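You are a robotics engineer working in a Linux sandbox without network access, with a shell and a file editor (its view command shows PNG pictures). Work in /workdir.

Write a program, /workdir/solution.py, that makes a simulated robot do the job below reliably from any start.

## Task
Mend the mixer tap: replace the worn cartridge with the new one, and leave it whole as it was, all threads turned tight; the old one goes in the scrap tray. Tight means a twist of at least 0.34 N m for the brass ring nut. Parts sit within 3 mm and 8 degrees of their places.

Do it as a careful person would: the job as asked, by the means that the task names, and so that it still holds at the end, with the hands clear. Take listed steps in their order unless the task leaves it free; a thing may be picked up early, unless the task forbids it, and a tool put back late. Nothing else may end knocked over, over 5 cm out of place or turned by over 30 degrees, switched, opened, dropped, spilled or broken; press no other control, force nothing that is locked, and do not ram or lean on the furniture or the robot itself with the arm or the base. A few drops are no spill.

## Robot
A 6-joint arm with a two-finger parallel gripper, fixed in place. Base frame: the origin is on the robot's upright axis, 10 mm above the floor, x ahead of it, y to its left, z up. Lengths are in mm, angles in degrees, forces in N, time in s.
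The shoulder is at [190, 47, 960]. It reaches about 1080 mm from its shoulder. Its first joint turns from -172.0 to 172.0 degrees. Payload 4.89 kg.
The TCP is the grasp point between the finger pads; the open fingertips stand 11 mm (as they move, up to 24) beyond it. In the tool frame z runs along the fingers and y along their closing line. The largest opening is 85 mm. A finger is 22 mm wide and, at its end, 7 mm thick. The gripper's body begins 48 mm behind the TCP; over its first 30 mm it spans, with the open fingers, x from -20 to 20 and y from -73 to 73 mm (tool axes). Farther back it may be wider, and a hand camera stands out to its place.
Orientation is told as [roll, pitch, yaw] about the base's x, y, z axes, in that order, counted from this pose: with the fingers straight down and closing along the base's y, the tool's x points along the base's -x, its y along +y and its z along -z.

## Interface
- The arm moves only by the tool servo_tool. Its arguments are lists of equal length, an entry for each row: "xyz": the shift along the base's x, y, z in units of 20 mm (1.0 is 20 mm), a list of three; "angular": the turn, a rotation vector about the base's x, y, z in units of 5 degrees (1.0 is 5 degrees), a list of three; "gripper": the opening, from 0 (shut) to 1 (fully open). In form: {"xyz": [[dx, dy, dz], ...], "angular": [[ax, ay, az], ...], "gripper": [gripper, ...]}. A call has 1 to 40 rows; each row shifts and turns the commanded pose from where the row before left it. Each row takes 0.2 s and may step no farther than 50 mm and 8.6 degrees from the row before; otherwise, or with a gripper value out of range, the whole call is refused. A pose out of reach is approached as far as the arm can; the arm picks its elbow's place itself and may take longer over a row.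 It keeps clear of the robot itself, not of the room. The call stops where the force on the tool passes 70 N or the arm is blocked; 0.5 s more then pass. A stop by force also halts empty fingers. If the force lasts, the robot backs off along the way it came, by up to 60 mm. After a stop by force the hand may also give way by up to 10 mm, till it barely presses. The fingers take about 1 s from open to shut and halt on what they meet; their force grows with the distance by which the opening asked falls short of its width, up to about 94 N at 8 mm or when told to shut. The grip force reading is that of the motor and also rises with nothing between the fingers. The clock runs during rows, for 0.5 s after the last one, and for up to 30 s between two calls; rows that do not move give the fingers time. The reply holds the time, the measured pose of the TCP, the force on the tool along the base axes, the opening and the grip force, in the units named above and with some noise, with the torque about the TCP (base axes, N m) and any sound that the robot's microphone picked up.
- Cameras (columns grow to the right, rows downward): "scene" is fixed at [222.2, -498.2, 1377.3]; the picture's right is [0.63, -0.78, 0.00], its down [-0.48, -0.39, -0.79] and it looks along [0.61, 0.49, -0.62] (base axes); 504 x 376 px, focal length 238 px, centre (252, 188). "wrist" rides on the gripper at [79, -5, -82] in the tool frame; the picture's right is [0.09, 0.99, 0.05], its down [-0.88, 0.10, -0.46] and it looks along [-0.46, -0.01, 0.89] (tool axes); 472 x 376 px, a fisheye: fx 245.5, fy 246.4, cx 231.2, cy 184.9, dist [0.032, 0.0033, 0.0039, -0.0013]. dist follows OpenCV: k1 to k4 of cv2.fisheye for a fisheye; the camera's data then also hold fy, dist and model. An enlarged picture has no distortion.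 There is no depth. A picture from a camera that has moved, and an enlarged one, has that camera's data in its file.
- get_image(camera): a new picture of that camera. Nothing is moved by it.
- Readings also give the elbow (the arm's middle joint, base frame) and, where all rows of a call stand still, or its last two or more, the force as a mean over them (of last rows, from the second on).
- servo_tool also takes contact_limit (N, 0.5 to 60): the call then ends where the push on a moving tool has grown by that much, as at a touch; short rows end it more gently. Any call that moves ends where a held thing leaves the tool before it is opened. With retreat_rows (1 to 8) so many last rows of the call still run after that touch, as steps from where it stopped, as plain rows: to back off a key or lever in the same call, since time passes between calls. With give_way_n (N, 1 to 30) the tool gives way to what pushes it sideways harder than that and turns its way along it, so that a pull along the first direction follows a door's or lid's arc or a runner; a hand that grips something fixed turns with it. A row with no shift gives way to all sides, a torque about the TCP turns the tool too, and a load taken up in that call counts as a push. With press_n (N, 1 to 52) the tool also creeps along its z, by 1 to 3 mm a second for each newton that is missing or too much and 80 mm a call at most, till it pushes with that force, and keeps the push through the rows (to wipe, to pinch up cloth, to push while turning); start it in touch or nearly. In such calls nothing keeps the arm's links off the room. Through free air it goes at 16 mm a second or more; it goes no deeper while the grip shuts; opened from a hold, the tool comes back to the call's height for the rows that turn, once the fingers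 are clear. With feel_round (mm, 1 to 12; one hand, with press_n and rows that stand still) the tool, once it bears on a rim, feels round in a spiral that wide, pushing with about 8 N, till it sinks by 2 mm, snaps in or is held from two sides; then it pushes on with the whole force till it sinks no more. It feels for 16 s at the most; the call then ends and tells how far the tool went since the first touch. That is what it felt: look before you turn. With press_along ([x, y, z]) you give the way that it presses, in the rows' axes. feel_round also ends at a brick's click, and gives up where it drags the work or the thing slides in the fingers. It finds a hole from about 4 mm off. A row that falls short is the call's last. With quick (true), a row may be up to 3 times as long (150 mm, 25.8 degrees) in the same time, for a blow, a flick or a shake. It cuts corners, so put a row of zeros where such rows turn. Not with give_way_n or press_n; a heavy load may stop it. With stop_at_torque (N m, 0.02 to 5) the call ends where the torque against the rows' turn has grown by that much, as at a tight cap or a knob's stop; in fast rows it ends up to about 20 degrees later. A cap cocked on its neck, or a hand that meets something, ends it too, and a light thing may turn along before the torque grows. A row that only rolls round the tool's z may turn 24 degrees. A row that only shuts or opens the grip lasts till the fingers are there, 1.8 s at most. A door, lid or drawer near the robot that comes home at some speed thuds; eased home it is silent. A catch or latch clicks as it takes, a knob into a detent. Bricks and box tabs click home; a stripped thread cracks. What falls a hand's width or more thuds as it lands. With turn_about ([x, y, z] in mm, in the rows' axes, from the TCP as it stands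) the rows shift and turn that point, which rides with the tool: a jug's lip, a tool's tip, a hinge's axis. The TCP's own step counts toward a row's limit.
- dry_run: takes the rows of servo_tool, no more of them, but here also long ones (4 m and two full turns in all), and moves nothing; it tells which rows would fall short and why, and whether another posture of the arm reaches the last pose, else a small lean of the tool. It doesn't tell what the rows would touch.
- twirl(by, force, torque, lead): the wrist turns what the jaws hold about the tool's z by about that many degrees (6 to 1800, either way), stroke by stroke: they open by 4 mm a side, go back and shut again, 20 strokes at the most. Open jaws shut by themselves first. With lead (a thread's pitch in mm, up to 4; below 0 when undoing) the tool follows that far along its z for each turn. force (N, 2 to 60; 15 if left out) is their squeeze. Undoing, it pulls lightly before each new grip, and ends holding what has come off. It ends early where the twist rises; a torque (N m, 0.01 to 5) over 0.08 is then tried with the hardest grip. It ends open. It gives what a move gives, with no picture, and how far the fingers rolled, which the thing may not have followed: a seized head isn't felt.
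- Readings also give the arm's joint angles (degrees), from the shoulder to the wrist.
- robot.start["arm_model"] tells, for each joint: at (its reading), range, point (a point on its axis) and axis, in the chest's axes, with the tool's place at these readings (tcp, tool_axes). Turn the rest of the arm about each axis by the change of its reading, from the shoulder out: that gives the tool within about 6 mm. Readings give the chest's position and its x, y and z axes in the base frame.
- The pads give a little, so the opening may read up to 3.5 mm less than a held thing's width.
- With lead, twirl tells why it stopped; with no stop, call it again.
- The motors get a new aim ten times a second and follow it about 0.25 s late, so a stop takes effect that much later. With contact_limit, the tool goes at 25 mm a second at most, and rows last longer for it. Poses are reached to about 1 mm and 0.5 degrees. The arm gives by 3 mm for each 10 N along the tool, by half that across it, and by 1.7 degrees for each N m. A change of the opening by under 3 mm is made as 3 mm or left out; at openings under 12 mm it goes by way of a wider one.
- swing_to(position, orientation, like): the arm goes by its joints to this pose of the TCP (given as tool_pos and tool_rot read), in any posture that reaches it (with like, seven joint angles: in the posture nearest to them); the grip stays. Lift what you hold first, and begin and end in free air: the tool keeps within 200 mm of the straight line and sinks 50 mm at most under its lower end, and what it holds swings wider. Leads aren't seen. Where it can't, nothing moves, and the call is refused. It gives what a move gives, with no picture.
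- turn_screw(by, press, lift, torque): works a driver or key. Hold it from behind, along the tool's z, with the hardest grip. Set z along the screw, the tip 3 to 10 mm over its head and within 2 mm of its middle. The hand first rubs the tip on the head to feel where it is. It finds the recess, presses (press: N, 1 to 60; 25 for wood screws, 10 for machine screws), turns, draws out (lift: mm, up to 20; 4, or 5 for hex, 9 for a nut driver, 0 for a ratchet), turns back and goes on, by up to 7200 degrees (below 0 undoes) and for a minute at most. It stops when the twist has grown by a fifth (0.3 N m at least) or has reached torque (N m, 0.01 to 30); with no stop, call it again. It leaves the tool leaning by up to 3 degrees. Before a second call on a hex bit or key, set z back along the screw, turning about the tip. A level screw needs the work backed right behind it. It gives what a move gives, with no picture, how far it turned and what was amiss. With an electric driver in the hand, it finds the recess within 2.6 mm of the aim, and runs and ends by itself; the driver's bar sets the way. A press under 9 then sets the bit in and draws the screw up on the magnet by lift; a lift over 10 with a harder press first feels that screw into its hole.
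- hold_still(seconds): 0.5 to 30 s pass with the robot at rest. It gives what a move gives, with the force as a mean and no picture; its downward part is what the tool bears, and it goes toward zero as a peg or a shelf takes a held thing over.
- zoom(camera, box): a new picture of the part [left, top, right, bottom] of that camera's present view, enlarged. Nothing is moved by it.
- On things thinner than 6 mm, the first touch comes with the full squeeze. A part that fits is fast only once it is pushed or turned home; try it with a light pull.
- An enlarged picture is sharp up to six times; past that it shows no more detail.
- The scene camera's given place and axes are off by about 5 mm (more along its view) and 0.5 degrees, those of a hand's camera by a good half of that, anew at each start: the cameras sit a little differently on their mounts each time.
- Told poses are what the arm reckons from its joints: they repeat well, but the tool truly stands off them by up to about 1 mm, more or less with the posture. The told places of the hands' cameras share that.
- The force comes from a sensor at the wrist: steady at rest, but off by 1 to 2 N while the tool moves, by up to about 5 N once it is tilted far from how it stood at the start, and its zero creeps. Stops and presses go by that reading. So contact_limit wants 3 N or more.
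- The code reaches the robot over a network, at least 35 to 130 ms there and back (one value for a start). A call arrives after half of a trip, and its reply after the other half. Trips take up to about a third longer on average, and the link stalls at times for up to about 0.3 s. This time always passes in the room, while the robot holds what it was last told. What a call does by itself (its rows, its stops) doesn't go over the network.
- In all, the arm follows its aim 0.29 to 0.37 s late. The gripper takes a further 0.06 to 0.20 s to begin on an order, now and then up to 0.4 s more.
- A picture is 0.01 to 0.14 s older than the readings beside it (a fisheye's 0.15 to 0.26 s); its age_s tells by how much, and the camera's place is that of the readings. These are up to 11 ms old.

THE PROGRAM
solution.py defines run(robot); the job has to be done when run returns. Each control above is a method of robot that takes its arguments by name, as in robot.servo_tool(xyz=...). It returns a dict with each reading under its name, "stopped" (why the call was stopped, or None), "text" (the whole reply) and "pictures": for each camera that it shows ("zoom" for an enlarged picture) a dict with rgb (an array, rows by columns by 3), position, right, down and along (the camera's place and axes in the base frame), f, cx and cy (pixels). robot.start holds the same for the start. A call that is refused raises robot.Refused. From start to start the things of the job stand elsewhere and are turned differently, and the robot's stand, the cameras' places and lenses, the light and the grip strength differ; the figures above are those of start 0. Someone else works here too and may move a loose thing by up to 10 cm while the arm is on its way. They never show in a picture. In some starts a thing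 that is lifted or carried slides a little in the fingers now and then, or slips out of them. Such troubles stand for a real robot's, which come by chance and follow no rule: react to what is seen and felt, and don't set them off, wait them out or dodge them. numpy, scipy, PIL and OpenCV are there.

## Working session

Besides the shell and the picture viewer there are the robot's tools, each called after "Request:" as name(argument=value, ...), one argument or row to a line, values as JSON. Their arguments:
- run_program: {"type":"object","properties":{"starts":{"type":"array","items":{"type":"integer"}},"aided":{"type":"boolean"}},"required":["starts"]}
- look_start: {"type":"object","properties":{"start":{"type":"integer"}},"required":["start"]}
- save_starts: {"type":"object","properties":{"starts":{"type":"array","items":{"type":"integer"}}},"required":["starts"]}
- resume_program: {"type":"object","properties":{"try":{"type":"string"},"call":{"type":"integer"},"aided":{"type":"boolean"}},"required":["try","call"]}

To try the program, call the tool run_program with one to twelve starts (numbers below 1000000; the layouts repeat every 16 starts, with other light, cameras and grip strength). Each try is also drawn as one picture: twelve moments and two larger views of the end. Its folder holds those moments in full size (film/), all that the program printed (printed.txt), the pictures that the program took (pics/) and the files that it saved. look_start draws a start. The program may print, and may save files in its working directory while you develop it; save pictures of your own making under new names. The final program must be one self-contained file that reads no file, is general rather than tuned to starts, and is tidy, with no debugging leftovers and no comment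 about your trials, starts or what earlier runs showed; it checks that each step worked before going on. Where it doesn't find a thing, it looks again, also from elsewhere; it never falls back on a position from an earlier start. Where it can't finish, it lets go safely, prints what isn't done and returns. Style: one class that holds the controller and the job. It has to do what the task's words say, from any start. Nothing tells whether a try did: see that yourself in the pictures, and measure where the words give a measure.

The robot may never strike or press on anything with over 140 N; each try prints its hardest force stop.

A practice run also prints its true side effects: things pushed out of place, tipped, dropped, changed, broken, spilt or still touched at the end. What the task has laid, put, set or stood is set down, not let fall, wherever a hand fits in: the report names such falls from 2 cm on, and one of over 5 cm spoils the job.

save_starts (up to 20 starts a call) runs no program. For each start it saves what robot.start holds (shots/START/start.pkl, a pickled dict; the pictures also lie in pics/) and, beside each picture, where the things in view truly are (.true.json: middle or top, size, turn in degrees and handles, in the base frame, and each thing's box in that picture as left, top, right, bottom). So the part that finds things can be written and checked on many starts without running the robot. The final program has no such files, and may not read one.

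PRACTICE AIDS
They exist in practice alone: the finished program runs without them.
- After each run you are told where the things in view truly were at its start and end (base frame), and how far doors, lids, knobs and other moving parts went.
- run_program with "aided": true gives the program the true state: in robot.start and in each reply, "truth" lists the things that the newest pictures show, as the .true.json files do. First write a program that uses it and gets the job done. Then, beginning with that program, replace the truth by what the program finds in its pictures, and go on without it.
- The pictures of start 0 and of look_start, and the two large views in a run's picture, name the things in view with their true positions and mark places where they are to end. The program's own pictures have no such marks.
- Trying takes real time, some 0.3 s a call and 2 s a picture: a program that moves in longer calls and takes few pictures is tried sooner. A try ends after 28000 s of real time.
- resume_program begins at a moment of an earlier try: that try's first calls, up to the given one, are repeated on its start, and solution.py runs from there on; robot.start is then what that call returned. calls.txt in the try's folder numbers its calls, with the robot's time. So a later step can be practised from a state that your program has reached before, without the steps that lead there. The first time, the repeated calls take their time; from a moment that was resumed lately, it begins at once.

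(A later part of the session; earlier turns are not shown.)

```bash
cd /workdir && cat src/10_geometry.py src/20_shapes.py src/22_parts.py src/25_arm.py src/30_views.py
```

```text
import itertools
from contextlib import suppress
from functools import lru_cache
from types import SimpleNamespace as Record

import cv2
import numpy as np
from scipy import ndimage
from scipy.spatial import ConvexHull
from scipy.spatial.transform import Rotation

UP = np.array([0.0, 0.0, 1.0])
FINGERS_DOWN = np.diag([-1.0, 1.0, -1.0])


# ---------------------------------------------------------------- geometry

def unit(v):
    v = np.asarray(v, float)
    return v / (np.linalg.norm(v, axis=-1, keepdims=True) + 1e-12)


def length(v):
    return float(np.linalg.norm(v))


def cross(a, b):
    return np.array([a[1] * b[2] - a[2] * b[1], a[2] * b[0] - a[0] * b[2], a[0] * b[1] - a[1] * b[0]])


def wrap(angle, period=360.0):
    return (angle + period / 2) % period - period / 2


def heading(v):
    return float(np.degrees(np.arctan2(v[1], v[0])))


def towards(angle):
    return np.array([np.cos(np.radians(angle)), np.sin(np.radians(angle)), 0.0])


def between(a, b):
    return float(np.degrees(np.arccos(np.clip(unit(a) @ unit(b), -1, 1))))


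def at_height(p, z):
    return np.array([p[0], p[1], z], float)


def turn(vector):
    """Rotation matrix of a rotation vector in degrees."""
    return cv2.Rodrigues(np.radians(np.asarray(vector, float)))[0]


def euler(yaw, pitch=0.0, roll=0.0):
    return turn([0, 0, yaw]) @ turn([0, pitch, 0]) @ turn([roll, 0, 0])


def frame(p=(0, 0, 0), R=np.eye(3), scale=(1, 1, 1)):
    return Record(p=np.array(p, float), R=R, scale=np.array(scale, float))


def to_world(f, points):
    return (points * f.scale) @ f.R.T + f.p


def to_local(f, points):
    return ((points - f.p) @ f.R) / f.scale


def changed(record, **fields):
    return Record(**{**vars(record), **fields})



def shifted(f, by):
    return changed(f, p=f.p + by)


def carried(f, before, after):
    """Where a frame gets to when it rides on another one."""
    R = after.R @ before.R.T
    return changed(f, p=after.p + R @ (f.p - before.p), R=R @ f.R)


def turn_between(a, b):
    return Rotation.from_matrix(b.R @ a.R.T).as_rotvec(degrees=True)


def apart(a, b):
    """Distance on the level."""
    return length((a - b)[:2])


def lattice(*spans):
    """All sums of whole steps: each span is a step (a vector) and how many to take either way."""
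    counts = np.array(list(itertools.product(*(range(-n, n + 1) for _, n in spans))))
    return counts @ np.array([step for step, _ in spans], float)

# ------------------------------------------------------------------ shapes
# A shape is a set of solids (turned or convex) with the edges that show on them.

def ring(r, z, x=0.0, y=0.0, n=40):
    a = (np.arange(n) + 0.5) * 2 * np.pi / n
    c, s = np.cos(a), np.sin(a)
    return np.stack([x + r * c, y + r * s, z + 0 * a, -s, c, 0 * a], 1)


def line(a, b, n):
    a, b = np.array(a, float), np.array(b, float)
    t = ((np.arange(n) + 1.0) / (n + 1))[:, None]
    return np.hstack([a + t * (b - a), np.tile(unit(b - a), (n, 1))])


def turned(outer, inner=None, place=frame()):
    """A solid of revolution; its profiles are rows of (radius, height)."""
    return Record(outer=np.array(outer, float), place=place, planes=None,
                  inner=None if inner is None else np.array(inner, float))


def convex(corners):
    corners = np.array(corners, float)
    return Record(corners=corners, planes=np.unique(ConvexHull(corners).equations.round(6), axis=0))


def box_corners(xs, ys, zs):
    return np.array(list(itertools.product(xs, ys, zs)), float)


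def box_edges(corners, counts):
    return [line(corners[i], corners[i | bit], n)
            for bit, n in zip((4, 2, 1), counts) for i in range(8) if n and not i & bit]


def make_shape(solids, edges):
    return Record(solids=solids, edges=np.vstack(edges) if edges else np.zeros((0, 6)))


def inside(shape, points, skin=0.4):
    hit = np.zeros(points.shape[:-1], bool)
    for solid in shape.solids:
        if solid.planes is not None:
            hit |= (points @ solid.planes[:, :3].T + solid.planes[:, 3]).max(-1) < -skin
            continue
        q = to_local(solid.place, points)
        r, z = np.hypot(q[..., 0], q[..., 1]), q[..., 2]
        radii, heights = solid.outer.T
        within = (z > heights[0] + skin) & (z < heights[-1] - skin) & (r < np.interp(z, heights, radii) - skin)
        if solid.inner is not None:
            within &= r > np.interp(z, solid.inner[:, 1], solid.inner[:, 0]) + skin
        hit |= within
    return hit


def flanks(solid, eye):
    """The lines along which the sight from the eye grazes a turned solid."""
    e = to_local(solid.place, eye)
    rows = []
    for (r0, z0), (r1, z1) in zip(solid.outer[:-1], solid.outer[1:]):
        if z1 - z0 < 4.5:
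            continue
        cosine = (r0 + (r1 - r0) * (e[2] - z0) / (z1 - z0)) / (np.hypot(e[0], e[1]) + 1e-9)
        if abs(cosine) > 0.97:
            continue
        for side in (-1, 1):
            d = towards(heading(e) + side * np.degrees(np.arccos(cosine)))
            ends = to_world(solid.place, np.array([r0 * d + z0 * UP, r1 * d + z1 * UP]))
            rows.append(line(*ends, 2 if z1 - z0 < 9 else 7))
    return rows


def all_edges(shape, eye):
    round_solids = (s for s in shape.solids if s.planes is None)
    return np.vstack([shape.edges] + [row for s in round_solids for row in flanks(s, eye)])


SIGHT_STEPS = np.concatenate([np.arange(1.0, 12, 1.2), np.arange(12, 50, 2.5), np.arange(50, 150, 5.0)])


def hidden(points, eye, things):
    """Which points the things, pairs of shape and frame, hide from the eye."""
    probes = points[:, None] + unit(eye - points)[:, None] * SIGHT_STEPS[:, None]
    covered = np.zeros(len(points), bool)
    for shape, place in things:
        covered |= inside(shape, to_local(place, probes)).any(1)
    return covered



def surface(shape, step):
    """Points on a shape's surface, about a step apart."""
    points = []
    for solid in shape.solids:
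        if solid.planes is None:
            profile = np.vstack([(0, solid.outer[0, 1]), solid.outer, (0, solid.outer[-1, 1])])
            points += [to_world(solid.place, ring(r, z, n=int(2 + 9 * r / step))[:, :3]) for a, b in zip(profile, profile[1:])
                       for r, z in np.linspace(a, b, int(2 + 1.5 * length(b - a) / step))]
            continue
        points.append(solid.corners)
        for face in solid.corners[ConvexHull(solid.corners).simplices]:
            n = int(2 + 1.5 * length(np.ptp(face, axis=0)) / step)
            points.append(np.array([(i, j, n - i - j) for i in range(n + 1) for j in range(n + 1 - i)]) @ face / n)
    points = np.vstack(points)
    return points[np.unique(np.rint(points / step), axis=0, return_index=True)[1]]

# The tap's parts at their nominal size. Origin: the middle of the underside; z: up the tap's axis;
# x: away from the spout. Their true width and height scales are measured at every start.

def lathe_part(outer, inner=None, marks=(), solids=(), edges=()):
    rims = [ring(r, z, n=int(14 + 1.4 * r)) for r, z in [*outer, *marks]]
    return make_shape([turned(outer, inner), *solids], [*rims, *edges])


def cartridge_shape(sides):
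    lugs = [box_corners((-2.95, 2.95), (side * 16.6, side * 19.2), (20.6, 26.4)) for side in sides]
    return lathe_part([(15.6, 0), (16.8, 1.3), (16.8, 34.5), (16.1, 35.3), (11.9, 35.31), (11.9, 50.5),
                       (11.15, 51.3), (4.8, 51.31), (4.8, 70.25), (3.6, 71.4)],
                      marks=[(16.9, 4.2), (16.9, 6.2)], solids=[convex(lug) for lug in lugs],
                      edges=[e for lug in lugs for e in box_edges(lug, (3, 1, 3))])


def lever_shape():
    arm = np.array([(x, y, z) for x, zs in ((-83.8, (25.4, 31.7)), (-19, (16, 26))) for y in (-9.7, 9.7) for z in zs])
    dots = [ring(2.2, 27.45, -9.6, y, 10) for y in (-3.83, 3.83)]
    return lathe_part([(22, 0), (22, 24.1), (19.6, 27.4)], [(5.3, 0), (5.3, 20), (-1, 20.1)], marks=[(5.3, 0)],
                      solids=[convex(arm)], edges=dots + box_edges(arm, (14, 5, 0)))


def body_shape():
    plate = box_corners(PLATE[0], PLATE[1], (0, PLATE_TOP))
    along_spout = frame((0, 0, 43.2), euler(0, -81.65))
    mouth = ring(11.9, 108.5, n=20)
    mouth = np.hstack([to_world(along_spout, mouth[:, :3]), mouth[:, 3:] @ along_spout.R.T])
    column = turned([(28.7, PLATE_TOP), (28.7, 20.7), (25.5, 20.71), (25.5, 72.6), (19.2, 72.61), (19.2, 88)],
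                    [(-1, 62.5), (17.4, 62.6), (17.4, 88)])
    screws = [ring(4, 18, x, y, 14) for x in (-59.5, 45) for y in (-54.5, 54.5)]
    return make_shape([convex(plate), column, turned([(11.9, 24), (11.9, 108.5)], place=along_spout)],
                      box_edges(plate, (16, 16, 0)) + screws + [ring(28.7, 20.7), ring(25.5, 72.6), ring(19.2, 88), mouth])


def stacked(layers):
    solids, edges = [], []
    for shape, z in layers:
        edges.append(shape.edges + [0, 0, z, 0, 0, 0])
        solids += [convex(s.corners + z * UP) if s.planes is not None else
                   changed(s, place=changed(s.place, p=s.place.p + z * UP)) for s in shape.solids]
    return make_shape(solids, edges)


PLATE = ((-71.5, 56.8), (-66.6, 66.6))
PLATE_TOP = 17.0
PLATE_MIDDLE = np.array([np.mean(PLATE[0]), 0, PLATE_TOP])
BODY = body_shape()
BODY_POINTS = surface(BODY, 3)
LEVER = lever_shape()
CARTRIDGE = cartridge_shape((-1, 1))
BARREL = cartridge_shape(())
LUGS = make_shape(CARTRIDGE.solids, [e for lug in CARTRIDGE.solids[1:] for e in box_edges(lug.corners, (4, 2, 4))])
DOME = lathe_part([(25.4, 0), (25.4, 33), (20.2, 38.3)], [(23.5, 0), (23.5, 32), (12.6, 32.01), (12.6, 38.3)],
                  marks=[(12.6, 38.3), (23.5, 0), (12.6, 32)])
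NUT = lathe_part([(22.85, 0), (22.85, 21), (22.3, 25.4)], [(19.8, 0), (19.8, 21), (12.55, 21.01), (12.55, 25.4)],
                 marks=[(12.55, 25.4), (19.8, 0), (12.55, 21)])
SEAT = {"cartridge": 63.0, "nut": 77.2, "dome": 72.8, "lever": 115.0}
WHOLE_TAP = stacked([(BODY, 0), (DOME, SEAT["dome"]), (LEVER, SEAT["lever"])])


def fingertip(opening):
    """How far the fingertips stand beyond the TCP; the linkage swings them forward as they shut."""
    return np.sqrt(57.15 ** 2 - (min(opening, 85) / 2 - 4.9) ** 2) - 32.4


@lru_cache(maxsize=None)
def hand_shape(opening):
    tip, y = fingertip(opening), opening / 2
    pad = ((y, tip), (y + 7.5, tip), (y + 13, tip - 22), (y + 13, tip - 39), (y, tip - 39))
    links = ((y + 1, tip - 39), (y + 14, tip - 38), (y + 33, tip - 46), (70, -85), (12, -85))
    solids = [convex([(x, side * a, b) for x in (-half, half) for a, b in profile])
              for profile, half in ((pad, 11), (links, 19)) for side in (-1, 1)]
    return make_shape(solids + [convex(np.vstack([ring(39, z, n=10)[:, :3] for z in (-64, -150)]))], [])



# --------------------------------------------------------------------- arm

def measure_arm(start):
    model = start["arm_model"]
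    point, axis = np.array(model["point"], float), np.array(model["axis"], float)
    return Record(root=point[0] + start["chest position"], upper=length(cross(point[3] - point[1], axis[1])),
                  fore=length(cross(point[4] - point[3], axis[1])), aside=(point[5] - point[0]) @ axis[1],
                  wrist=abs((point[6] - point[5]) @ axis[5]), hand=(model["tcp"] - point[5]) @ axis[6],
                  roll_limit=model["range"][6][1] - 7)


def posture(arm, p, pointing):
    """Where the joints lie, elbow up, with the TCP at p and the fingers along pointing."""
    head = p - arm.hand * pointing
    out = head - arm.root
    swing = heading(out) - np.degrees(np.arcsin(min(1, arm.aside / length(out[:2]))))
    side = towards(swing + 90)
    zero = unit(cross(pointing, side))
    neck = head - arm.wrist * zero
    wrist = neck - arm.aside * side
    span = length(wrist - arm.root)
    along = (span ** 2 + arm.upper ** 2 - arm.fore ** 2) / (2 * span)
    chord = (wrist - arm.root) / span
    elbow = arm.root + along * chord + np.sqrt(max(0, arm.upper ** 2 - along ** 2)) * cross(chord, side)
    return Record(head=head, neck=neck, wrist=wrist, elbow=elbow, zero=zero, side=side, span=span, swing=swing)


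def roll_of(arm, pose, joints=None):
    """The last joint's angle at a pose."""
    zero = (joints or posture(arm, pose.p, pose.R[:, 2])).zero
    return float(np.degrees(np.arctan2(zero @ pose.R[:, 1], -zero @ pose.R[:, 0])))


def pose_from(arm, p, pointing, roll):
    x = -turn(pointing * roll) @ posture(arm, p, pointing).zero
    return frame(p, np.stack([x, cross(pointing, x), pointing], 1))


def reachable(arm, pose, spare=0):
    joints = posture(arm, pose.p, pose.R[:, 2])
    return (260 < joints.span < arm.upper + arm.fore - 7 - spare and abs(wrap(joints.swing)) < 165
            and abs(joints.side @ pose.R[:, 2]) < 0.9 and abs(roll_of(arm, pose, joints)) < arm.roll_limit - spare)


def within_reach(arm, pose):
    """The pose, with the fingers leant outward as far as it takes to reach it."""
    if posture(arm, pose.p, pose.R[:, 2]).span < arm.upper + arm.fore - 7:
        return pose
    hinge = towards(heading(pose.p - arm.root) - 90)
    leant = (changed(pose, R=turn(hinge * angle) @ pose.R) for angle in range(1, 60, 2))
    return next((other for other in leant if reachable(arm, other)), pose)


def blend(arm, a, b, t):
    """A pose between two others, on a way round the robot that keeps the last joint within its ends."""
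    ends = [(length((f.p - arm.root)[:2]), heading(f.p - arm.root), f.p[2], roll_of(arm, f)) for f in (a, b)]
    radius, bearing, z, roll = np.array([1 - t, t]) @ ends
    pointing = unit(a.R[:, 2] + t * (b.R[:, 2] - a.R[:, 2]))
    return pose_from(arm, at_height(arm.root + radius * towards(bearing), z), pointing, roll)


def steps_to(arm, a, b, pace):
    """Poses that lead from a to b, at most a pace (mm) and 8 degrees apart."""
    count = max(1, int(np.ceil(max(length(b.p - a.p) / pace, length(turn_between(a, b)) / 8))))
    while True:
        poses = [blend(arm, a, b, k / count) for k in range(1, count)] + [b]
        if count > 200 or all(length(q.p - p.p) < 1.1 * pace and length(turn_between(p, q)) < 8.3
                              for p, q in zip([a] + poses, poses)):
            return poses
        count += 1 + count // 4


def tool_pose(p, yaw, pitch=0.0, roll=0.0):
    return frame(p, euler(yaw, pitch, roll) @ FINGERS_DOWN)


def drawn_back(pose, by):
    return shifted(pose, -by * pose.R[:, 2])

# ---------------------------------------------------------------- pictures

def make_view(picture, hand=None, opening=None):
    """A picture with its camera; hand is the tool's frame if the camera rides on it."""
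    rgb = np.ascontiguousarray(picture["rgb"])
    return Record(rgb=rgb, tone=np.log(rgb.astype(np.float32) + 30) * 100, cache={},
                  eye=np.array(picture["position"], float),
                  axes=np.array([picture[k] for k in ("right", "down", "along")], float),
                  focal=np.array([picture["f"], picture.get("fy") or picture["f"]], float),
                  centre=np.array([picture["cx"], picture["cy"]], float) - 0.5,
                  dist=np.array(picture["dist"], float) if picture.get("model") == "fisheye" else None,
                  hand=hand, opening=opening)


def remounted(view, error):
    """The view with its camera shifted and turned on the hand (mm, degrees; tool axes)."""
    R = view.hand.R
    return changed(view, eye=view.eye + R @ error[:3], axes=view.axes @ turn(R @ error[3:6]).T)


def bent(view, angle):
    (k1, k2, k3, k4), square = view.dist, angle * angle
    return angle * (1 + square * (k1 + square * (k2 + square * (k3 + square * k4))))


def project(view, points):
    q = (np.asarray(points, float) - view.eye) @ view.axes.T
    if view.dist is None:
        gain = 1 / np.maximum(q[..., 2], 1e-3)
    else:
        r = np.sqrt(q[..., 0] ** 2 + q[..., 1] ** 2) + 1e-9
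        gain = bent(view, np.minimum(np.arctan2(r, q[..., 2]), 1.6)) / r
    return q[..., :2] * gain[..., None] * view.focal + view.centre


def sight(view, pixel):
    q = (np.asarray(pixel, float) - view.centre) / view.focal
    if view.dist is not None:
        r = length(q) + 1e-9
        angles = np.linspace(0, 1.5, 200)
        q = q / r * np.tan(np.interp(r, bent(view, angles), angles))
    return unit(np.append(q, 1) @ view.axes)


def on_level(view, pixel, z):
    d = sight(view, pixel)
    return view.eye + d * (z - view.eye[2]) / min(d[2], -0.05)


def magnification(view, point):
    """Pixels per mm near a point."""
    side = unit(cross(point - view.eye, view.axes[1]))
    return length(project(view, point + side) - project(view, point))


def sample(image, pixels, nearest=False):
    flat = np.clip(pixels, -9, 9999).reshape(-1, 2).astype(np.float32)
    rows = np.pad(flat, ((0, -len(flat) % 512 or 512), (0, 0))).reshape(-1, 512, 2)
    values = cv2.remap(image, rows, None, cv2.INTER_NEAREST if nearest else cv2.INTER_LINEAR)
    return values.reshape((-1,) + image.shape[2:])[:len(flat)].reshape(pixels.shape[:-1] + image.shape[2:])


def usable(view):
    """Mask of the pixels that show the room: not the border, the lens's rim or the hand."""
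    if "usable" not in view.cache:
        mask = np.zeros(view.rgb.shape[:2], np.uint8)
        mask[3:-3, 3:-3] = 1
        if view.dist is not None:
            v, u = np.indices(mask.shape)
            mask[np.hypot(u - view.centre[0], v - view.centre[1]) > 0.98 * view.focal[0]] = 0
        if view.hand is not None:
            for solid in hand_shape(view.opening).solids:
                corners = to_world(view.hand, solid.corners)
                corners = (corners[:, None] + corners[None]).reshape(-1, 3) / 2
                corners = corners[(corners - view.eye) @ view.axes[2] > 8]
                pixels = np.clip(project(view, corners), -20000, 20000).astype(np.int32)
                cv2.fillConvexPoly(mask, cv2.convexHull(pixels), 0)
        view.cache["usable"] = cv2.erode(mask, np.ones((3, 3), np.uint8))
    return view.cache["usable"]


def smoothed(view, blur):
    key = ("smoothed", round(blur, 1))
    if key not in view.cache:
        view.cache[key] = cv2.GaussianBlur(view.tone, (0, 0), key[1])
    return view.cache[key]


def outline(view, shape, place, others=()):
    """The edges of a placed shape that show in a view, in the shape's own axes."""
    edges = all_edges(shape, to_local(place, view.eye))
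    points = to_world(place, edges[:, :3])
    shown = sample(usable(view), project(view, points), nearest=True) > 0
    shown[shown] = ~hidden(points[shown], view.eye, [(shape, place), *others])
    return edges[shown]


def trace(view, edges, place):
    """Where edges fall in a view, and their normals there."""
    pixels = project(view, to_world(place, edges[:, :3]))
    along = unit(project(view, to_world(place, edges[:, :3] + 0.2 * edges[:, 3:])) - pixels)
    return pixels, along[:, ::-1] * [1, -1]


def match_edges(view, shape, place, reach, others=()):
    """For each visible edge point, the edge of the picture that lies across it within reach (mm)."""
    edges = outline(view, shape, place, others)
    if len(edges) < 4:
        return Record(points=np.zeros((0, 3)), normals=np.zeros((0, 2)), zoom=1.0, count=0,
                      targets=np.zeros((0, 2)), weights=np.zeros(0))
    pixels, normals = trace(view, edges, place)
    zoom = magnification(view, to_world(place, edges[:, :3].mean(0)))
    span = max(2.5, reach * zoom)
    image = smoothed(view, 0.8 if span < 8 else 1.4)
    offsets = np.arange(-np.ceil(span) - 2, np.ceil(span) + 3)
    probes = pixels[:, None] + normals[:, None] * offsets[:, None]
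    aside = 1.5 * (normals[:, ::-1] * [1, -1])[:, None]
    left, middle, right = (sample(image, probes + k * aside) for k in (-1, 0, 1))
    across = np.linalg.norm(np.gradient(left + middle + right, axis=1), axis=2) / 3
    slant = np.linalg.norm(right - left, axis=2)[:, 1:-1] / 3
    before, here, after = across[:, :-2], across[:, 1:-1], across[:, 2:]
    peak = (here >= before) & (here > after) & (here > 1.0) & (slant < 0.6 * here)
    peak &= sample(usable(view), probes[:, 1:-1], nearest=True) > 0
    strength = here / (here + 4)
    merit = peak * strength * np.exp(-1.2 * (offsets[1:-1] / span) ** 2)
    best = (np.arange(len(edges)), merit.argmax(1))
    shift = offsets[1:-1][best[1]] + 0.5 * (after - before)[best] / ((2 * here - before - after)[best] + 1e-6)
    found = merit[best] > 0
    return Record(points=edges[found, :3], normals=normals[found], zoom=zoom, count=len(edges),
                  targets=(pixels + normals * shift[:, None])[found], weights=strength[best][found])


def misfit(match, view, place):
    """Distances (mm) of matched edge points from their edges in the picture."""
    pixels = project(view, to_world(place, match.points))
    return ((pixels - match.targets) * match.normals).sum(1) / match.zoom


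def solve(scene, matches, spread, x, width):
    """The parameters that best lay matched edge points on their edges, heedless of those far beyond width."""
    def misfits(y):
        return np.concatenate([misfit(m, entry[0], entry[2]) for m, entry in zip(matches, scene(y))])

    strengths = np.concatenate([m.weights for m in matches])
    widths = np.concatenate([np.full(len(m.points), max(width, 0.5 / m.zoom)) for m in matches])
    r = misfits(x)
    slopes = np.stack([misfits(x + d) - r for d in np.diag(spread) * 0.01], 1) * 100
    for _ in range(4):
        w = strengths / (widths ** 2 + r ** 2) / (1 + (r / widths / 2) ** 2)
        normal = slopes.T @ (slopes * w[:, None]) + np.eye(len(x))
        x = x - spread * np.linalg.solve(normal, slopes.T @ (w * r) + x / spread)
        r = misfits(x)
    return x


def fit(scene, spread, reaches, x=None):
    """Fits parameters, zero to within spread at first, so that modelled edges meet pictured ones.

    scene(parameters) lists (view, shape, frame, other things). Gives the parameters, the share
    of the edge points in view that lie on an edge of the picture, and how many are in view.
    """
    spread = np.asarray(spread, float)
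    x = np.zeros(len(spread)) if x is None else x
    for reach in reaches:
        matches = [match_edges(view, shape, place, reach, others) for view, shape, place, others in scene(x)]
        x = solve(scene, matches, spread, x, reach / 3)
    met = sum(np.minimum(m.weights * 2.5, 1)[np.abs(misfit(m, view, place)) < max(0.45, 0.9 / m.zoom)].sum()
              for m, (view, _, place, _) in zip(matches, scene(x)))
    count = sum(m.count for m in matches)
    return x, float(met / (count + 10)), count


def edge_field(view, blur):
    """The directions of the edges near each pixel, as vectors at twice their normal's angle."""
    if "edges" not in view.cache:
        dy, dx = np.gradient(smoothed(view, 0.8), axis=(0, 1))
        doubled = np.stack([(dx * dx - dy * dy).sum(2), (2 * dx * dy).sum(2)], -1)
        size = np.linalg.norm(doubled, axis=2) ** 0.5
        angle = np.arctan2(doubled[..., 1], doubled[..., 0]) / 2
        pixels, normals = np.stack(np.indices(size.shape)[::-1], -1), np.stack([np.cos(angle), np.sin(angle)], -1)
        ridge = (size >= sample(size, pixels + normals)) & (size > sample(size, pixels - normals)) & (usable(view) > 0)
        strength = np.maximum(size - max(0.8, 1.5 * np.percentile(size[usable(view) > 0], 35)), 0)
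        view.cache["edges"] = (unit(doubled) * (ridge * strength / (strength + 3))[..., None]).astype(np.float32)
    key = ("edges", 1.3 ** round(np.log(max(blur, 1)) / np.log(1.3)))
    if key not in view.cache:
        field = cv2.GaussianBlur(view.cache["edges"], (0, 0), key[1]) * 2.5 * key[1]
        view.cache[key] = field / np.maximum(1, np.linalg.norm(field, axis=2, keepdims=True))
    return view.cache[key]


def agreement(view, shape, place, shifts, slack, others=(), most=90):
    """How well a shape's edges meet the picture's to within slack (mm), for each of some shifts."""
    edges = outline(view, shape, place, others)
    if len(edges) < 4:
        return np.zeros(len(shifts))
    chosen = edges[np.linspace(0, len(edges) - 1, min(most, len(edges))).astype(int)]
    nx, ny = trace(view, chosen, place)[1].T
    points = to_world(place, chosen[:, :3])
    field = sample(edge_field(view, slack * magnification(view, points.mean(0))), project(view, points + shifts[:, None]))
    return (field[..., 0] @ (nx * nx - ny * ny) + field[..., 1] @ (2 * nx * ny)) * len(edges) ** 0.5 / len(chosen)


def search(views, shape, places, shifts, slack, others=()):
    """The frames, each at its best shift, from the best to the worst."""
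    found = []
    for place in places:
        scores = sum(agreement(view, shape, place, shifts, slack, others) for view in views) / len(views)
        found.append(changed(place, p=place.p + shifts[scores.argmax()], score=float(scores.max())))
    return sorted(found, key=lambda place: -place.score)
```

```bash
cd /workdir && cat src/45_room.py src/50_find.py
```

```text
# -------------------------------------------------------- room for the arm

LINK_RADIUS = 52.0


@lru_cache(maxsize=None)
def whole_hand(opening, eye):
    """The hand with its flange, its camera and the socket on its back, in tool axes."""
    camera = np.vstack([eye + box_corners((-19, 25), (-20, 20), (-37, 7)), box_corners((30,), (-10, 10), (-128, -98))])
    socket = box_corners((-55, -30), (-24, 24), (-132, -79))
    shape = make_shape(hand_shape(opening).solids + [convex(camera), convex(socket), turned([(43, -215), (43, -140)])], [])
    points = np.vstack([surface(shape, 10)] + [solid.corners for solid in shape.solids[:-1]])
    return changed(shape, points=points, hull=points[ConvexHull(points).vertices])


def paint(chart, heights, points):
    np.maximum.at(heights, cells_of(chart, points), points[:, 2] - chart.grid[0, 0, 2])


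def free_space(chart, heights):
    """The chart with each point's distance from the things on the table."""
    flat = np.array([cv2.distanceTransform((heights <= z + 1).astype(np.uint8), cv2.DIST_L2, 5) for z in LEVELS])
    flat = np.minimum(flat, 20) ** 2
    squared = flat.copy()
    for k in range(1, 20):
        np.minimum(squared[k:], flat[:-k] + k * k, out=squared[k:])
    return changed(chart, heights=heights, distances=np.sqrt(squared) * CELL)


def distances(room, points):
    above = points[..., 2] - room.grid[0, 0, 2]
    level = np.clip(np.rint(above / CELL).astype(int), 0, len(LEVELS) - 1)
    return room.distances[(level, *cells_of(room, points))] + np.maximum(above - LEVELS[-1], 0)


def clearance(room, arm, pose, points):
    """How near the arm's links, and points that ride on the tool, come to the things on the table.

    The map only bounds heights from above, so a link that meets it high up counts as close, not as blocked.
    """
    joints = posture(arm, pose.p, pose.R[:, 2])
    chain = np.array([joints.head, joints.neck, joints.wrist, (joints.wrist + joints.elbow) / 2, joints.elbow])
    links = np.vstack([chain[:-1] + t * np.diff(chain, axis=0) for t in (0, 0.25, 0.5, 0.75)])
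    points, table = to_world(pose, points), room.grid[0, 0, 2]
    headroom = links[:, 2] - LINK_RADIUS - table
    if points[:, 2].min() < table - 1 or headroom.min() < 10:
        return -10.0
    gaps = np.maximum(distances(room, links) - LINK_RADIUS, np.where(headroom > 215, 13, -10))
    return min(distances(room, points).min(), gaps.min())


def in_sight(room, eye, point):
    """Whether nothing on the table stands between an eye and the surroundings of a point."""
    return distances(room, np.linspace(point + 12 * unit(eye - point), eye, 30)).min() > 6


def taut(lifts):
    """The lowest arch over a row of heights."""
    arch = np.array(lifts, float)
    for i, j in itertools.combinations(range(len(lifts)), 2):
        arch[i:j + 1] = np.maximum(arch[i:j + 1], np.linspace(lifts[i], lifts[j], j - i + 1))
    return arch


def route(room, arm, start, goal, points):
    """Poses that lead over whatever stands between two others."""
    def lifted(pose, by):
        return within_reach(arm, shifted(pose, by * UP))

    margin = min(20, *(clearance(room, arm, lifted(end, 15), points) - 1 for end in (start, goal)))
    poses = [start] + steps_to(arm, start, goal, 14)
    lifts = [next((by for by in range(0, 480, 8) if clearance(room, arm, lifted(pose, by), points) >= max(margin, 3)), 480)
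             for pose in poses]
    return [lifted(pose, by) for pose, by in zip(poses, taut(lifts))] + [goal]


# ----------------------------------------------------------------- the tray

TRAY_RIM = 31.0
TRAY_FLOOR = 4.0


def redness(view):
    tone = smoothed(view, 0.8)
    red = tone[..., 0] - tone[..., 1:].max(2)
    return red - np.median(red[usable(view) > 0])


def trays_in(views, grid):
    """Frames of the tray-sized red boxes, scaled to their half sizes, the likeliest first."""
    shown = [laid_flat(view, redness(view), grid) for view in views]
    red = sum((values > 30) & seen for values, seen in shown) > 0.6 * sum(seen for _, seen in shown)
    labels, count = ndimage.label(ndimage.binary_fill_holes(red))
    step, found = length(grid[1, 0] - grid[0, 0]), []
    for label in np.flatnonzero(np.bincount(labels.ravel()) * step ** 2 > 2500)[1:]:
        points = grid[labels == label]
        middle, size, yaw = cv2.minAreaRect(points[:, :2].astype(np.float32))
        size = np.array(size) + step / 2
        doubt = length(np.log(np.sort(size) / (112, 134))) + abs(1 - len(points) * step ** 2 / size.prod())
        found.append(changed(frame(at_height(middle, grid[0, 0, 2]), euler(yaw), (*size / 2, 1)), doubt=doubt))
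    return sorted(found, key=lambda tray: tray.doubt)


def beyond_tray(tray, points):
    """How far points lie outside the tray's outline; below zero inside it."""
    return ((np.abs(to_local(tray, points)) - 1) * tray.scale)[..., :2].max(-1)


def beyond_plate(tap, points):
    middle, half = np.mean(PLATE, 1), np.ptp(PLATE, axis=1) / 2
    return (np.abs(to_local(tap, points)[..., :2] - middle) - half).max(-1) * tap.scale[0]


# ------------------------------------------------ finding and grasping parts

def make_part(name, shape, seat, spins, waist, belly=None, fit=8):
    """A loose part. It is gripped by its waist when upright and else by its belly, each a radius with its
    lower and upper end. It goes on the tap at any of the spins, and begins to bind that fit (mm) short of home."""
    height, points = shape.solids[0].outer[-1, 1], surface(shape, 3)
    return Record(name=name, shape=shape, seat=seat, spins=spins, waist=waist, belly=belly or waist, fit=fit,
                  height=height, middle=UP * height / 2, points=points, hull=points[ConvexHull(points).vertices],
                  place=None, fast=False)


def make_cartridge(name):
    return make_part(name, CARTRIDGE, SEAT["cartridge"], (0, 180), (11.9, 35.3, 50.5), (16.8, 0, 34.5), 21)


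def middle_of(part, place=None):
    return to_world(place or part.place, part.middle)


def points_of(part, place=None):
    return to_world(place or part.place, part.points)


def tilt_of(place):
    return between(place.R[:, 2], UP)


def stances(part):
    """The turns in which a part can rest on a level top."""
    yaws = range(0, 360, 15)
    if part.shape is LEVER:
        return [euler(yaw, *lean) for lean in ((0, 0), (2.4, 180), (-8.4, 90), (-8.4, -90)) for yaw in range(0, 360, 9)]
    return [euler(0), euler(0, 180)] + [euler(yaw, 90) for yaw in yaws]


def resting(part, R, scale, spot):
    """The frame of a part that has its middle over a spot and its lowest point on the spot's level."""
    place = frame((0, 0, 0), R, scale)
    return shifted(place, spot - at_height(middle_of(part, place), to_world(place, part.points)[:, 2].min()))


AT_REST = (5, 5, 1.0, 1.0, 1.0, 6, 6)
ON_TAP = (2, 2, 5, 1.5, 1.5, 6, 6)
ANYHOW = (6, 6, 6, 8, 8, 8, 6)
IN_FINGERS = (4, 1.0, 4, 0.7, 5, 0.7, 4)


def fit_part(views, part, place, spread, reaches, others, axes=np.eye(3)):
    """A part's frame, fitted by shifts and turns about the axes and by a spin about its own."""
    middle = middle_of(part, place)

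    def nudged(x):
        R = turn(axes @ x[3:6])
        return changed(place, p=middle + R @ (place.p - middle) + axes @ x[:3], R=R @ place.R @ euler(x[6]))

    x, share, count = fit(lambda y: [(view, part.shape, nudged(y), others) for view in views], spread, reaches)
    return changed(nudged(x), share=share, score=share * count ** 0.25)


def squared_up(part, place):
    """The frame, made upright if it is so to within what a picture can tell."""
    if tilt_of(place) > 2.5:
        return place
    middle = frame(middle_of(part, place))
    return carried(place, middle, changed(middle, R=turn(unit(cross(place.R[:, 2], UP)) * tilt_of(place))))


def locate(views, part, places, shifts, spread, others, axes=np.eye(3), tries=4):
    """The best fit of a part, begun from the likeliest of some frames and shifts."""
    likely = search(views, part.shape, places, shifts, 1.6, others)[:tries]
    return max((fit_part(views, part, place, spread, (3.5, 2, 1.2, 1), others, axes) for place in likely),
               key=lambda place: place.score)


def without_edges(view, shape, place):
    """The view with the edges of a placed shape blanked out."""
    mask, edges = usable(view).copy(), outline(view, shape, place)
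    ends = [project(view, to_world(place, edges[:, :3] + way * edges[:, 3:])) for way in (-2.2, 2.2)]
    cv2.polylines(mask, np.rint(np.stack(ends, 1)).astype(np.int32), False, 0, int(1 + magnification(view, place.p)))
    return changed(view, cache={"usable": mask})


def with_lugs(views, place, others):
    """A cartridge's frame, spun about its axis to where its lugs show."""
    spun = [changed(place, R=place.R @ euler(spin)) for spin in range(-90, 90, 2)]
    views = [without_edges(view, BARREL, place) for view in views]
    return changed(place, R=search(views, LUGS, spun, np.zeros((1, 3)), 0.5, others)[0].R)


def colour_fits(view, part, place):
    """The new cartridge is blue, and no other part is."""
    tone = sample(view.tone, project(view, points_of(part, place)))
    blue = np.mean(tone[:, 2] - tone[:, 0] > 50) > 0.3
    return blue == (part.name == "new cartridge")


def strangers(view, room):
    """Where a view shows something on the table that the map lacks: the middle and radius of each."""
    open_cells = (room.inset > 8) & (room.distances[0] > 6)
    bare, seen = laid_flat(view, bare_table(view, room.grid[open_cells & (room.distances[0] > 25)][::11]), room.grid)
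    strange = open_cells & seen & (bare == 0)
    points = room.grid[strange]
    rays = points[:, None] + unit(view.eye - points)[:, None] * np.arange(5, 330, 6.0)[:, None]
    strange[strange] = distances(room, rays).min(1) > 3
    labels, count = ndimage.label(ndimage.binary_opening(strange, disc(1)))
    blots = sorted((room.grid[labels == label + 1] for label in range(count)), key=len, reverse=True)
    return [(blot.mean(0), length(np.ptp(blot, axis=0)) / 2) for blot in blots if len(blot) * CELL ** 2 > 450]


def grasps(part, place, pitches=range(-170, 181, 10)):
    """Poses in which the fingers close across a part's axis or, if it is squat and on its side, along it."""
    upright, floor = tilt_of(place) < 35, points_of(part, place)[:, 2].min()
    first = 0 if upright else heading(cross(place.R[:, 2], UP) @ place.R) - 90
    for radius, low, high in [part.waist] if upright else {part.belly, part.waist}:
        centre = to_world(place, UP * (low + high) / 2)
        if upright and low:
            floor = to_world(place, UP * low)[2] - 1
        for spin, pitch in itertools.product(first + np.arange(0, 360, 15), pitches):
            pose = frame(centre, place.R @ euler(spin, pitch) @ FINGERS_DOWN)
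            if pose.R[2, 2] < -0.45 and abs(pose.R[2, 1]) < 0.4:
                over_arm = part.shape is LEVER and abs(wrap(spin, 180)) > 32
                if not over_arm or tilt_of(place) > 150:
                    yield deepest(pose, 2 * radius * place.scale[0], floor + 15 * over_arm * place.scale[2])
    if part.shape is not CARTRIDGE and 55 < tilt_of(place) < 125:
        for yaw, pitch in itertools.product((-90, 90), (0, -15, 15)):
            pose = tool_pose(middle_of(part, place) + 10 * UP, heading(place.R[:, 2]) + yaw, pitch)
            yield deepest(pose, part.height * place.scale[2], floor)


def deepest(pose, width, floor):
    """A grasp of that width, drawn back until the fingertips keep off the floor. It costs the more, the more it leans."""
    tips = to_world(pose, box_corners((-11, 11), (-width / 2 - 7, width / 2 + 7), (fingertip(width),)))
    back, lean = max(0, floor + 2.5 - tips[:, 2].min()) / -pose.R[2, 2], between(pose.R[:, 2], -UP)
    cost = lean + lean ** 2 / 60 + 60 * abs(pose.R[2, 1]) if back < fingertip(width) + 1 else np.inf
    return changed(drawn_back(pose, back), width=width, cost=cost)


UPS = np.array([tool_pose(UP, 0, pitch, roll).R[2] for pitch in range(-60, 61, 3) for roll in range(-56, 57, 7)])


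def ways_to_rest(part, grip, hand):
    """For each stance in which a part, held so, can be left on a level top: a cost, the stance and the tool's turn.

    The stances are 0 upright, 1 on its side, 2 upside down and 3 anyhow. A squat part settles from a fair lean.
    """
    ups = np.vstack([UPS, grip.R[:, 2]])
    tilts, leans = (np.degrees(np.arccos(np.clip(ups @ axis, -1, 1))) for axis in (grip.R[:, 2], -UP))
    falls = np.maximum(0, 1 + (to_world(grip, part.hull) @ ups.T).min(0) - (hand.hull @ ups.T).min(0))
    effort = np.where((leans < 61) & (falls < 15), leans ** 2 / 60 + 8 * falls, np.inf)
    sidelong = abs(tilts - 90) + 20 * (abs(ups @ grip.R[:, 0]) > 0.3) * (part.shape is LEVER)
    stances = ((tilts, 3 if part.shape is CARTRIDGE else 36), (sidelong, 9), (180 - tilts, 12), (0 * tilts, 1))
    costs = [np.where(off < most, effort + 2 * off + 450 * k, np.inf) for k, (off, most) in enumerate(stances)]
    best = [(cost.min(), k, ups[cost.argmin()]) for k, cost in enumerate(costs) if cost.min() < np.inf]
    return [(cost, k, FINGERS_DOWN @ turn(unit(cross(up, -UP)) * between(up, -UP))) for cost, k, up in best]


def blue_spot(views, chart):
    """Where on the table something as blue as the new cartridge stands, if anywhere."""
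    grid = level_grid(chart.grid.mean((0, 1)), 500, 3)
    votes = 0
    for z in (14, 28, 42):
        shown = [laid_flat(view, view.tone[..., 2] - view.tone[..., 0], grid + z * UP) for view in views]
        votes = votes + sum((blue > 25) & seen for blue, seen in shown) / (0.3 + sum(seen for _, seen in shown)) / 3
    votes = ndimage.gaussian_filter(votes, 3)
    return grid[peaks(votes, 9, 1)[0]] if votes.max() > 0.3 else None
```

```bash
cd /workdir && cat src/60_control.py
```

```text
# ------------------------------------------------------------------ the job

class Upset(Exception):
    """A move didn't go as planned; its step can be tried again."""


class Failure(Exception):
    """The job can't be finished."""


class TapMender:
    """Takes the tap apart, changes its cartridge and puts it together again."""

    WIDE = 85.0
    SQUEEZE = 4.5
    ATTEMPTS = 12
    THREAD = 1.5
    TIGHT = 0.7
    FIRM = 58

    def __init__(self, robot):
        self.robot = robot
        self.reading = robot.start
        self.arm = measure_arm(robot.start)
        self.aim = self.pose()
        self.opening = self.WIDE
        self.lens = make_view(robot.start["pictures"]["wrist"], self.aim, self.WIDE)
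        self.eye = to_local(self.aim, self.lens.eye)
        self.mount = np.zeros(6)
        self.tare = np.zeros(3)
        self.heard = ""
        self.shunned = []
        self.tap = self.tray = self.chart = self.held = self.grip = None
        any_way = range(0, 360, 15)
        self.lever = make_part("lever", LEVER, SEAT["lever"], (0,), (22, 0, 24.1))
        self.dome = make_part("dome", DOME, SEAT["dome"], any_way, (25.4, 4, 33), (25.4, 0, 33))
        self.nut = make_part("ring nut", NUT, SEAT["nut"], any_way, (22.85, 0, 24))
        self.worn, self.new = make_cartridge("worn cartridge"), make_cartridge("new cartridge")
        self.parts = [self.lever, self.dome, self.nut, self.worn, self.new]

    # Moving

    def pose(self):
        return tool_pose(self.reading["tool_pos"], *self.reading["tool_rot"][::-1])

    def force(self):
        return np.array(self.reading.get("mean force") or self.reading["ft_force"]) - self.tare

    def hand(self, opening=None):
        return whole_hand(2 * round(min(opening or self.opening, self.WIDE) / 2), tuple(self.eye.round()))

    def note(self, reply):
        """Takes in a reply; gives why its call fell short, if it did."""
        self.reading = reply
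        self.heard += "".join(row for row in reply["text"].splitlines() if "heard" in row)
        stop = reply["stopped"] or ("out of reach" if "out of reach" in reply["text"] else None)
        if stop:
            self.aim = self.pose()
        return stop

    def drive(self, poses, still=2, **options):
        """Sends poses as rows, with some still rows after them. Gives whether a stop that was asked for came."""
        poses = [self.aim, *poses]
        poses += poses[-1:] * still
        for first in range(0, len(poses) - 1, 40):
            rows = list(zip(poses[first:], poses[first + 1:first + 41]))
            reply = self.robot.servo_tool(xyz=[((b.p - a.p) / 20).tolist() for a, b in rows],
                                          angular=[(turn_between(a, b) / 5).tolist() for a, b in rows],
                                          gripper=[float(self.opening / self.WIDE)] * len(rows), **options)
            self.aim = frame(rows[-1][1].p, rows[-1][1].R)
            stop = self.note(reply)
            if stop and "asked" in stop:
                return True
            if stop:
                raise Upset(stop)
        return False

    def move(self, *goals, pace=25, **options):
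        poses = [self.aim]
        for goal in goals:
            poses += steps_to(self.arm, poses[-1], goal, pace)
        return self.drive(poses[1:], **options)

    def trim(self, slack=0.4):
        """In free air, takes up what the tool stands off its aim."""
        for _ in range(3):
            goal, now = self.aim, self.pose()
            if length(goal.p - now.p) < slack and length(turn_between(now, goal)) < 0.6:
                return
            if length(self.force()) > 10:
                raise Upset("the hand leans on something")
            self.aim = now
            self.move(goal)

    def set_fingers(self, opening):
        wider, self.opening = opening > self.opening, float(np.clip(opening, 0, self.WIDE))
        self.drive([], still=3)
        if wider:
            self.aim = self.pose()

    def gripping(self):
        """Whether something keeps the fingers from the opening that was asked."""
        return self.reading["grip_width"] > self.opening + 1

    def room(self, without=(), floor=0.0, column=True):
        """The free space over the table. Some parts, all under a floor, or the tap's column may be left out."""
        heights = self.chart.heights.copy()
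        outside = beyond_tray(self.tray, self.chart.grid)
        heights[outside < 0] = np.where(outside > -12, TRAY_RIM, TRAY_FLOOR)[outside < 0]
        points = np.vstack([to_world(self.tap, BODY_POINTS)] + [points_of(p) for p in self.placed(*without)])
        if not column:
            local = to_local(self.tap, points)
            points = points[(np.hypot(local[:, 0], local[:, 1]) > 31) | (local[:, 2] < 50)]
        paint(self.chart, heights, points)
        heights[heights < floor + 3] = 0
        return free_space(self.chart, heights)

    def placed(self, *without):
        return [part for part in self.parts if part.place and not any(part is p for p in (*without, self.held))]

    def load(self, opening=None):
        """Points on the hand and on what it holds."""
        points = self.hand(opening).points
        return np.vstack([points, to_world(self.grip, self.held.points[::3])]) if self.held else points

    def travel(self, goal):
        if length(goal.p - self.aim.p) < 6 and length(turn_between(self.aim, goal)) < 4:
            self.move(goal)
        else:
            self.move(*route(self.room(), self.arm, self.aim, goal, self.load()), pace=20)
        self.trim(1.2)

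    def touch_down(self, goal, limit=5):
        """Creeps to a pose, or to a touch on the way. Gives how far it stayed short."""
        for _ in range(2):
            if not self.move(goal, pace=2.5, contact_limit=limit) or length(goal.p - self.pose().p) < 10:
                break
        return length(goal.p - self.pose().p)

    def push(self, force, lowest):
        """Goes down, giving way sideways, until it pushes with a force, gets to a height or hears a snap."""
        for _ in range(45):
            felt, gap = self.force(), self.pose().p[2] - lowest
            if felt[2] > force or gap < 0.2 or "snap" in self.heard:
                return
            aside = np.clip(felt[:2] / 12, -1, 1) * (length(felt[:2]) > 2)
            self.drive([shifted(self.aim, at_height(aside, -np.clip(min((force - felt[2]) / 3.3, gap + 1), 1, 3.5)))])

    def ease(self):
        """Takes the load off the arm."""
        self.move(self.pose(), pace=5)

    # Looking

    def view_of(self, picture):
        return remounted(make_view(picture, self.pose(), round(self.reading["grip_width"])), self.mount)

    def glance(self):
        return self.view_of(self.robot.get_image(camera="wrist")["pictures"]["wrist"])

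    def look(self, points, radius):
        """An enlarged wrist picture of all that lies within a radius of some points."""
        now = self.pose()
        lens = changed(self.lens, eye=to_world(now, self.eye), axes=self.lens.axes @ self.lens.hand.R @ now.R.T)
        ball = radius * unit(lattice(*((axis, 1) for axis in np.eye(3))))
        pixels = project(lens, (ball[:, None] + points).reshape(-1, 3))
        size = np.array(lens.rgb.shape[1::-1])
        half = np.clip(np.ptp(pixels, axis=0).max() / 2, 40, size.min() / 2)
        middle = np.clip((pixels.min(0) + pixels.max(0)) / 2, half, size - half)
        box = [int(v) for v in (*(middle - half), *(middle + half))]
        return self.view_of(self.robot.zoom(camera="wrist", box=box)["pictures"]["zoom"])

    def bearing(self, point):
        return heading(point - self.arm.root)

    def go_over(self, point, rise, turned_by=0.0, part=None):
        """Brings the hand to the handiest pose over a point from which the camera sees it, if there is one."""
        room, open_room = self.room(), self.room([part])
        options = sorted(itertools.product((0, 30, 60, 100, 150, 210, 280), range(-150, 151, 30)),
                         key=lambda option: option[0] + 0.9 * abs(wrap(option[1] - turned_by)))
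        poses = [within_reach(self.arm, tool_pose(point + (rise + extra) * UP, self.bearing(point) + yaw))
                 for extra, yaw in options]
        poses = [p for p in poses if reachable(self.arm, p) and clearance(room, self.arm, p, self.load()) >= 16]
        if poses:
            self.travel(next((p for p in poses if in_sight(open_room, to_world(p, self.eye), point)), poses[0]))
        return bool(poses)

    def screens(self, part):
        """The known things that may hide a part."""
        return [(BODY, self.tap)] + [(other.shape, other.place) for other in self.placed(part)]

    # Getting to know the workplace

    def find_tap(self):
        """Looks from high up, first where the scene camera shows a red tray, then all round."""
        table, height = self.aim.p[2] - 350, self.aim.p[2] + 120
        scene = make_view(self.robot.start["pictures"]["scene"])
        trays = trays_in([scene], level_grid(at_height(self.arm.root, table), 1200, 8))

        def lookout(angle):
            return at_height(self.arm.root + 550 * towards(angle), height)

        self.try_for(changed(self.aim, p=lookout(self.bearing(self.aim.p))))
        for bearing in [self.bearing(tray.p) - 10 for tray in trays[:2]] + [-20, 20, -60, 60, -100]:
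            views = []
            for aside in (-14, 14):
                self.try_for(tool_pose(lookout(bearing + aside), bearing, -15))
                views.append(self.glance())
            ahead = self.arm.root + 750 * towards(bearing)
            for square in dark_squares(views, ahead, 420, table + np.arange(-120, 141, 20), 3):
                tap = tap_at(views, square)
                if tap.score > 0.37:
                    return tap
        raise Failure("the tap wasn't found")

    def try_for(self, pose):
        """Goes as near to a pose as the arm can, ducking a little if the robot's own frame is in the way."""
        for duck in (0, 25, 50):
            poses = steps_to(self.arm, self.aim, shifted(pose, -duck * UP), 30)
            try:
                return self.move(*(within_reach(self.arm, p) for p in poses), pace=35)
            except Upset as upset:
                if "out of reach" not in str(upset):
                    raise
            self.drive([])
            if apart(self.aim.p, pose.p) < 50:
                return False

    def survey(self):
        """Measures the tap and the camera's mount, maps the table, and finds the tray and the new cartridge."""
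        tap, wide, close = self.find_tap(), [], []
        bearing = self.bearing(tap.p)
        for angle in (bearing - 26, bearing + 26):
            self.try_for(tool_pose(at_height(self.arm.root + 350 * towards(angle), tap.p[2] + 440), angle))
            wide.append(self.glance())
        for aside in (210, -210, 0, 400, -400):
            self.try_for(tool_pose(tap.p + euler(bearing) @ (-110, aside, 440), bearing, -10))
            wide.append(self.glance())
            if len(close) < 3:
                close.append(self.look(tap.p + 60 * UP, 135))
            if len(close) == 3 and self.spot_tray(wide, tap.p):
                break
        else:
            raise Failure("the scrap tray wasn't found")
        self.tap = fit_tap(close, tap, ROUGH_TAP, (10, 6, 4, 2, 2))
        self.take_stock(wide)
        self.go_over(self.tray.p, 300)
        wide.append(self.glance())
        for turned_by, rise in ((0, 130), (-90, 55), (0, 55), (90, 55)):
            self.go_over(to_world(self.tap, 148 * UP), rise, turned_by, self.lever)
            wide.append(self.glance())
            close.append(self.look(self.tap.p + 70 * UP, 100))
        self.tap, self.mount = calibrate(close, self.tap)
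        if self.tap.score < 0.45:
            raise Failure("the tap couldn't be measured")
        wide = [remounted(changed(view, cache={}), self.mount) for view in wide]
        self.spot_tray(wide, self.tap.p)
        self.take_stock(wide)

    def spot_tray(self, views, near):
        """Notes the tray if the views show it round a point of the table."""
        trays = [tray for tray in trays_in(views, level_grid(near + 14 * UP, 550, 3)) if tray.doubt < 0.65]
        self.tray = trays[0] if trays else self.tray
        return bool(trays)

    def take_stock(self, views):
        """Maps the table and notes where the things of the job are; only the other things stay on the map."""
        self.chart = chart_table(views, self.tap)
        grid, heights = self.chart.grid, self.chart.heights
        for part in (self.lever, self.dome, self.nut, self.worn):
            part.place = self.seat_of(part)
        local = to_local(self.tap, grid)
        heights[(beyond_plate(self.tap, grid) < 20) | (beyond_tray(self.tray, grid) < 28)] = 0
        heights[(abs(local[..., 0] + 60) < 62) & (abs(local[..., 1]) < 24)] = 0
        self.spot_new(views)

    def spot_new(self, views):
        """Notes roughly where the new cartridge is, if the views show it, and takes it off the map."""
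        spot = blue_spot(views, self.chart)
        if spot is not None:
            self.new.place = frame(spot, np.eye(3), self.tap.scale)
            away = np.linalg.norm(self.chart.grid - spot, axis=2)
            self.chart.heights[(away < 36) | ((away < 70) & (self.chart.heights < 45))] = 0
        return spot

    def seat_of(self, part, spin=0):
        return frame(to_world(self.tap, part.seat * UP), self.tap.R @ euler(spin), self.tap.scale)

    def on_tap(self, part):
        return apart(middle_of(part), self.tap.p) < 16 and part.place.p[2] > self.tap.p[2] + 45
```

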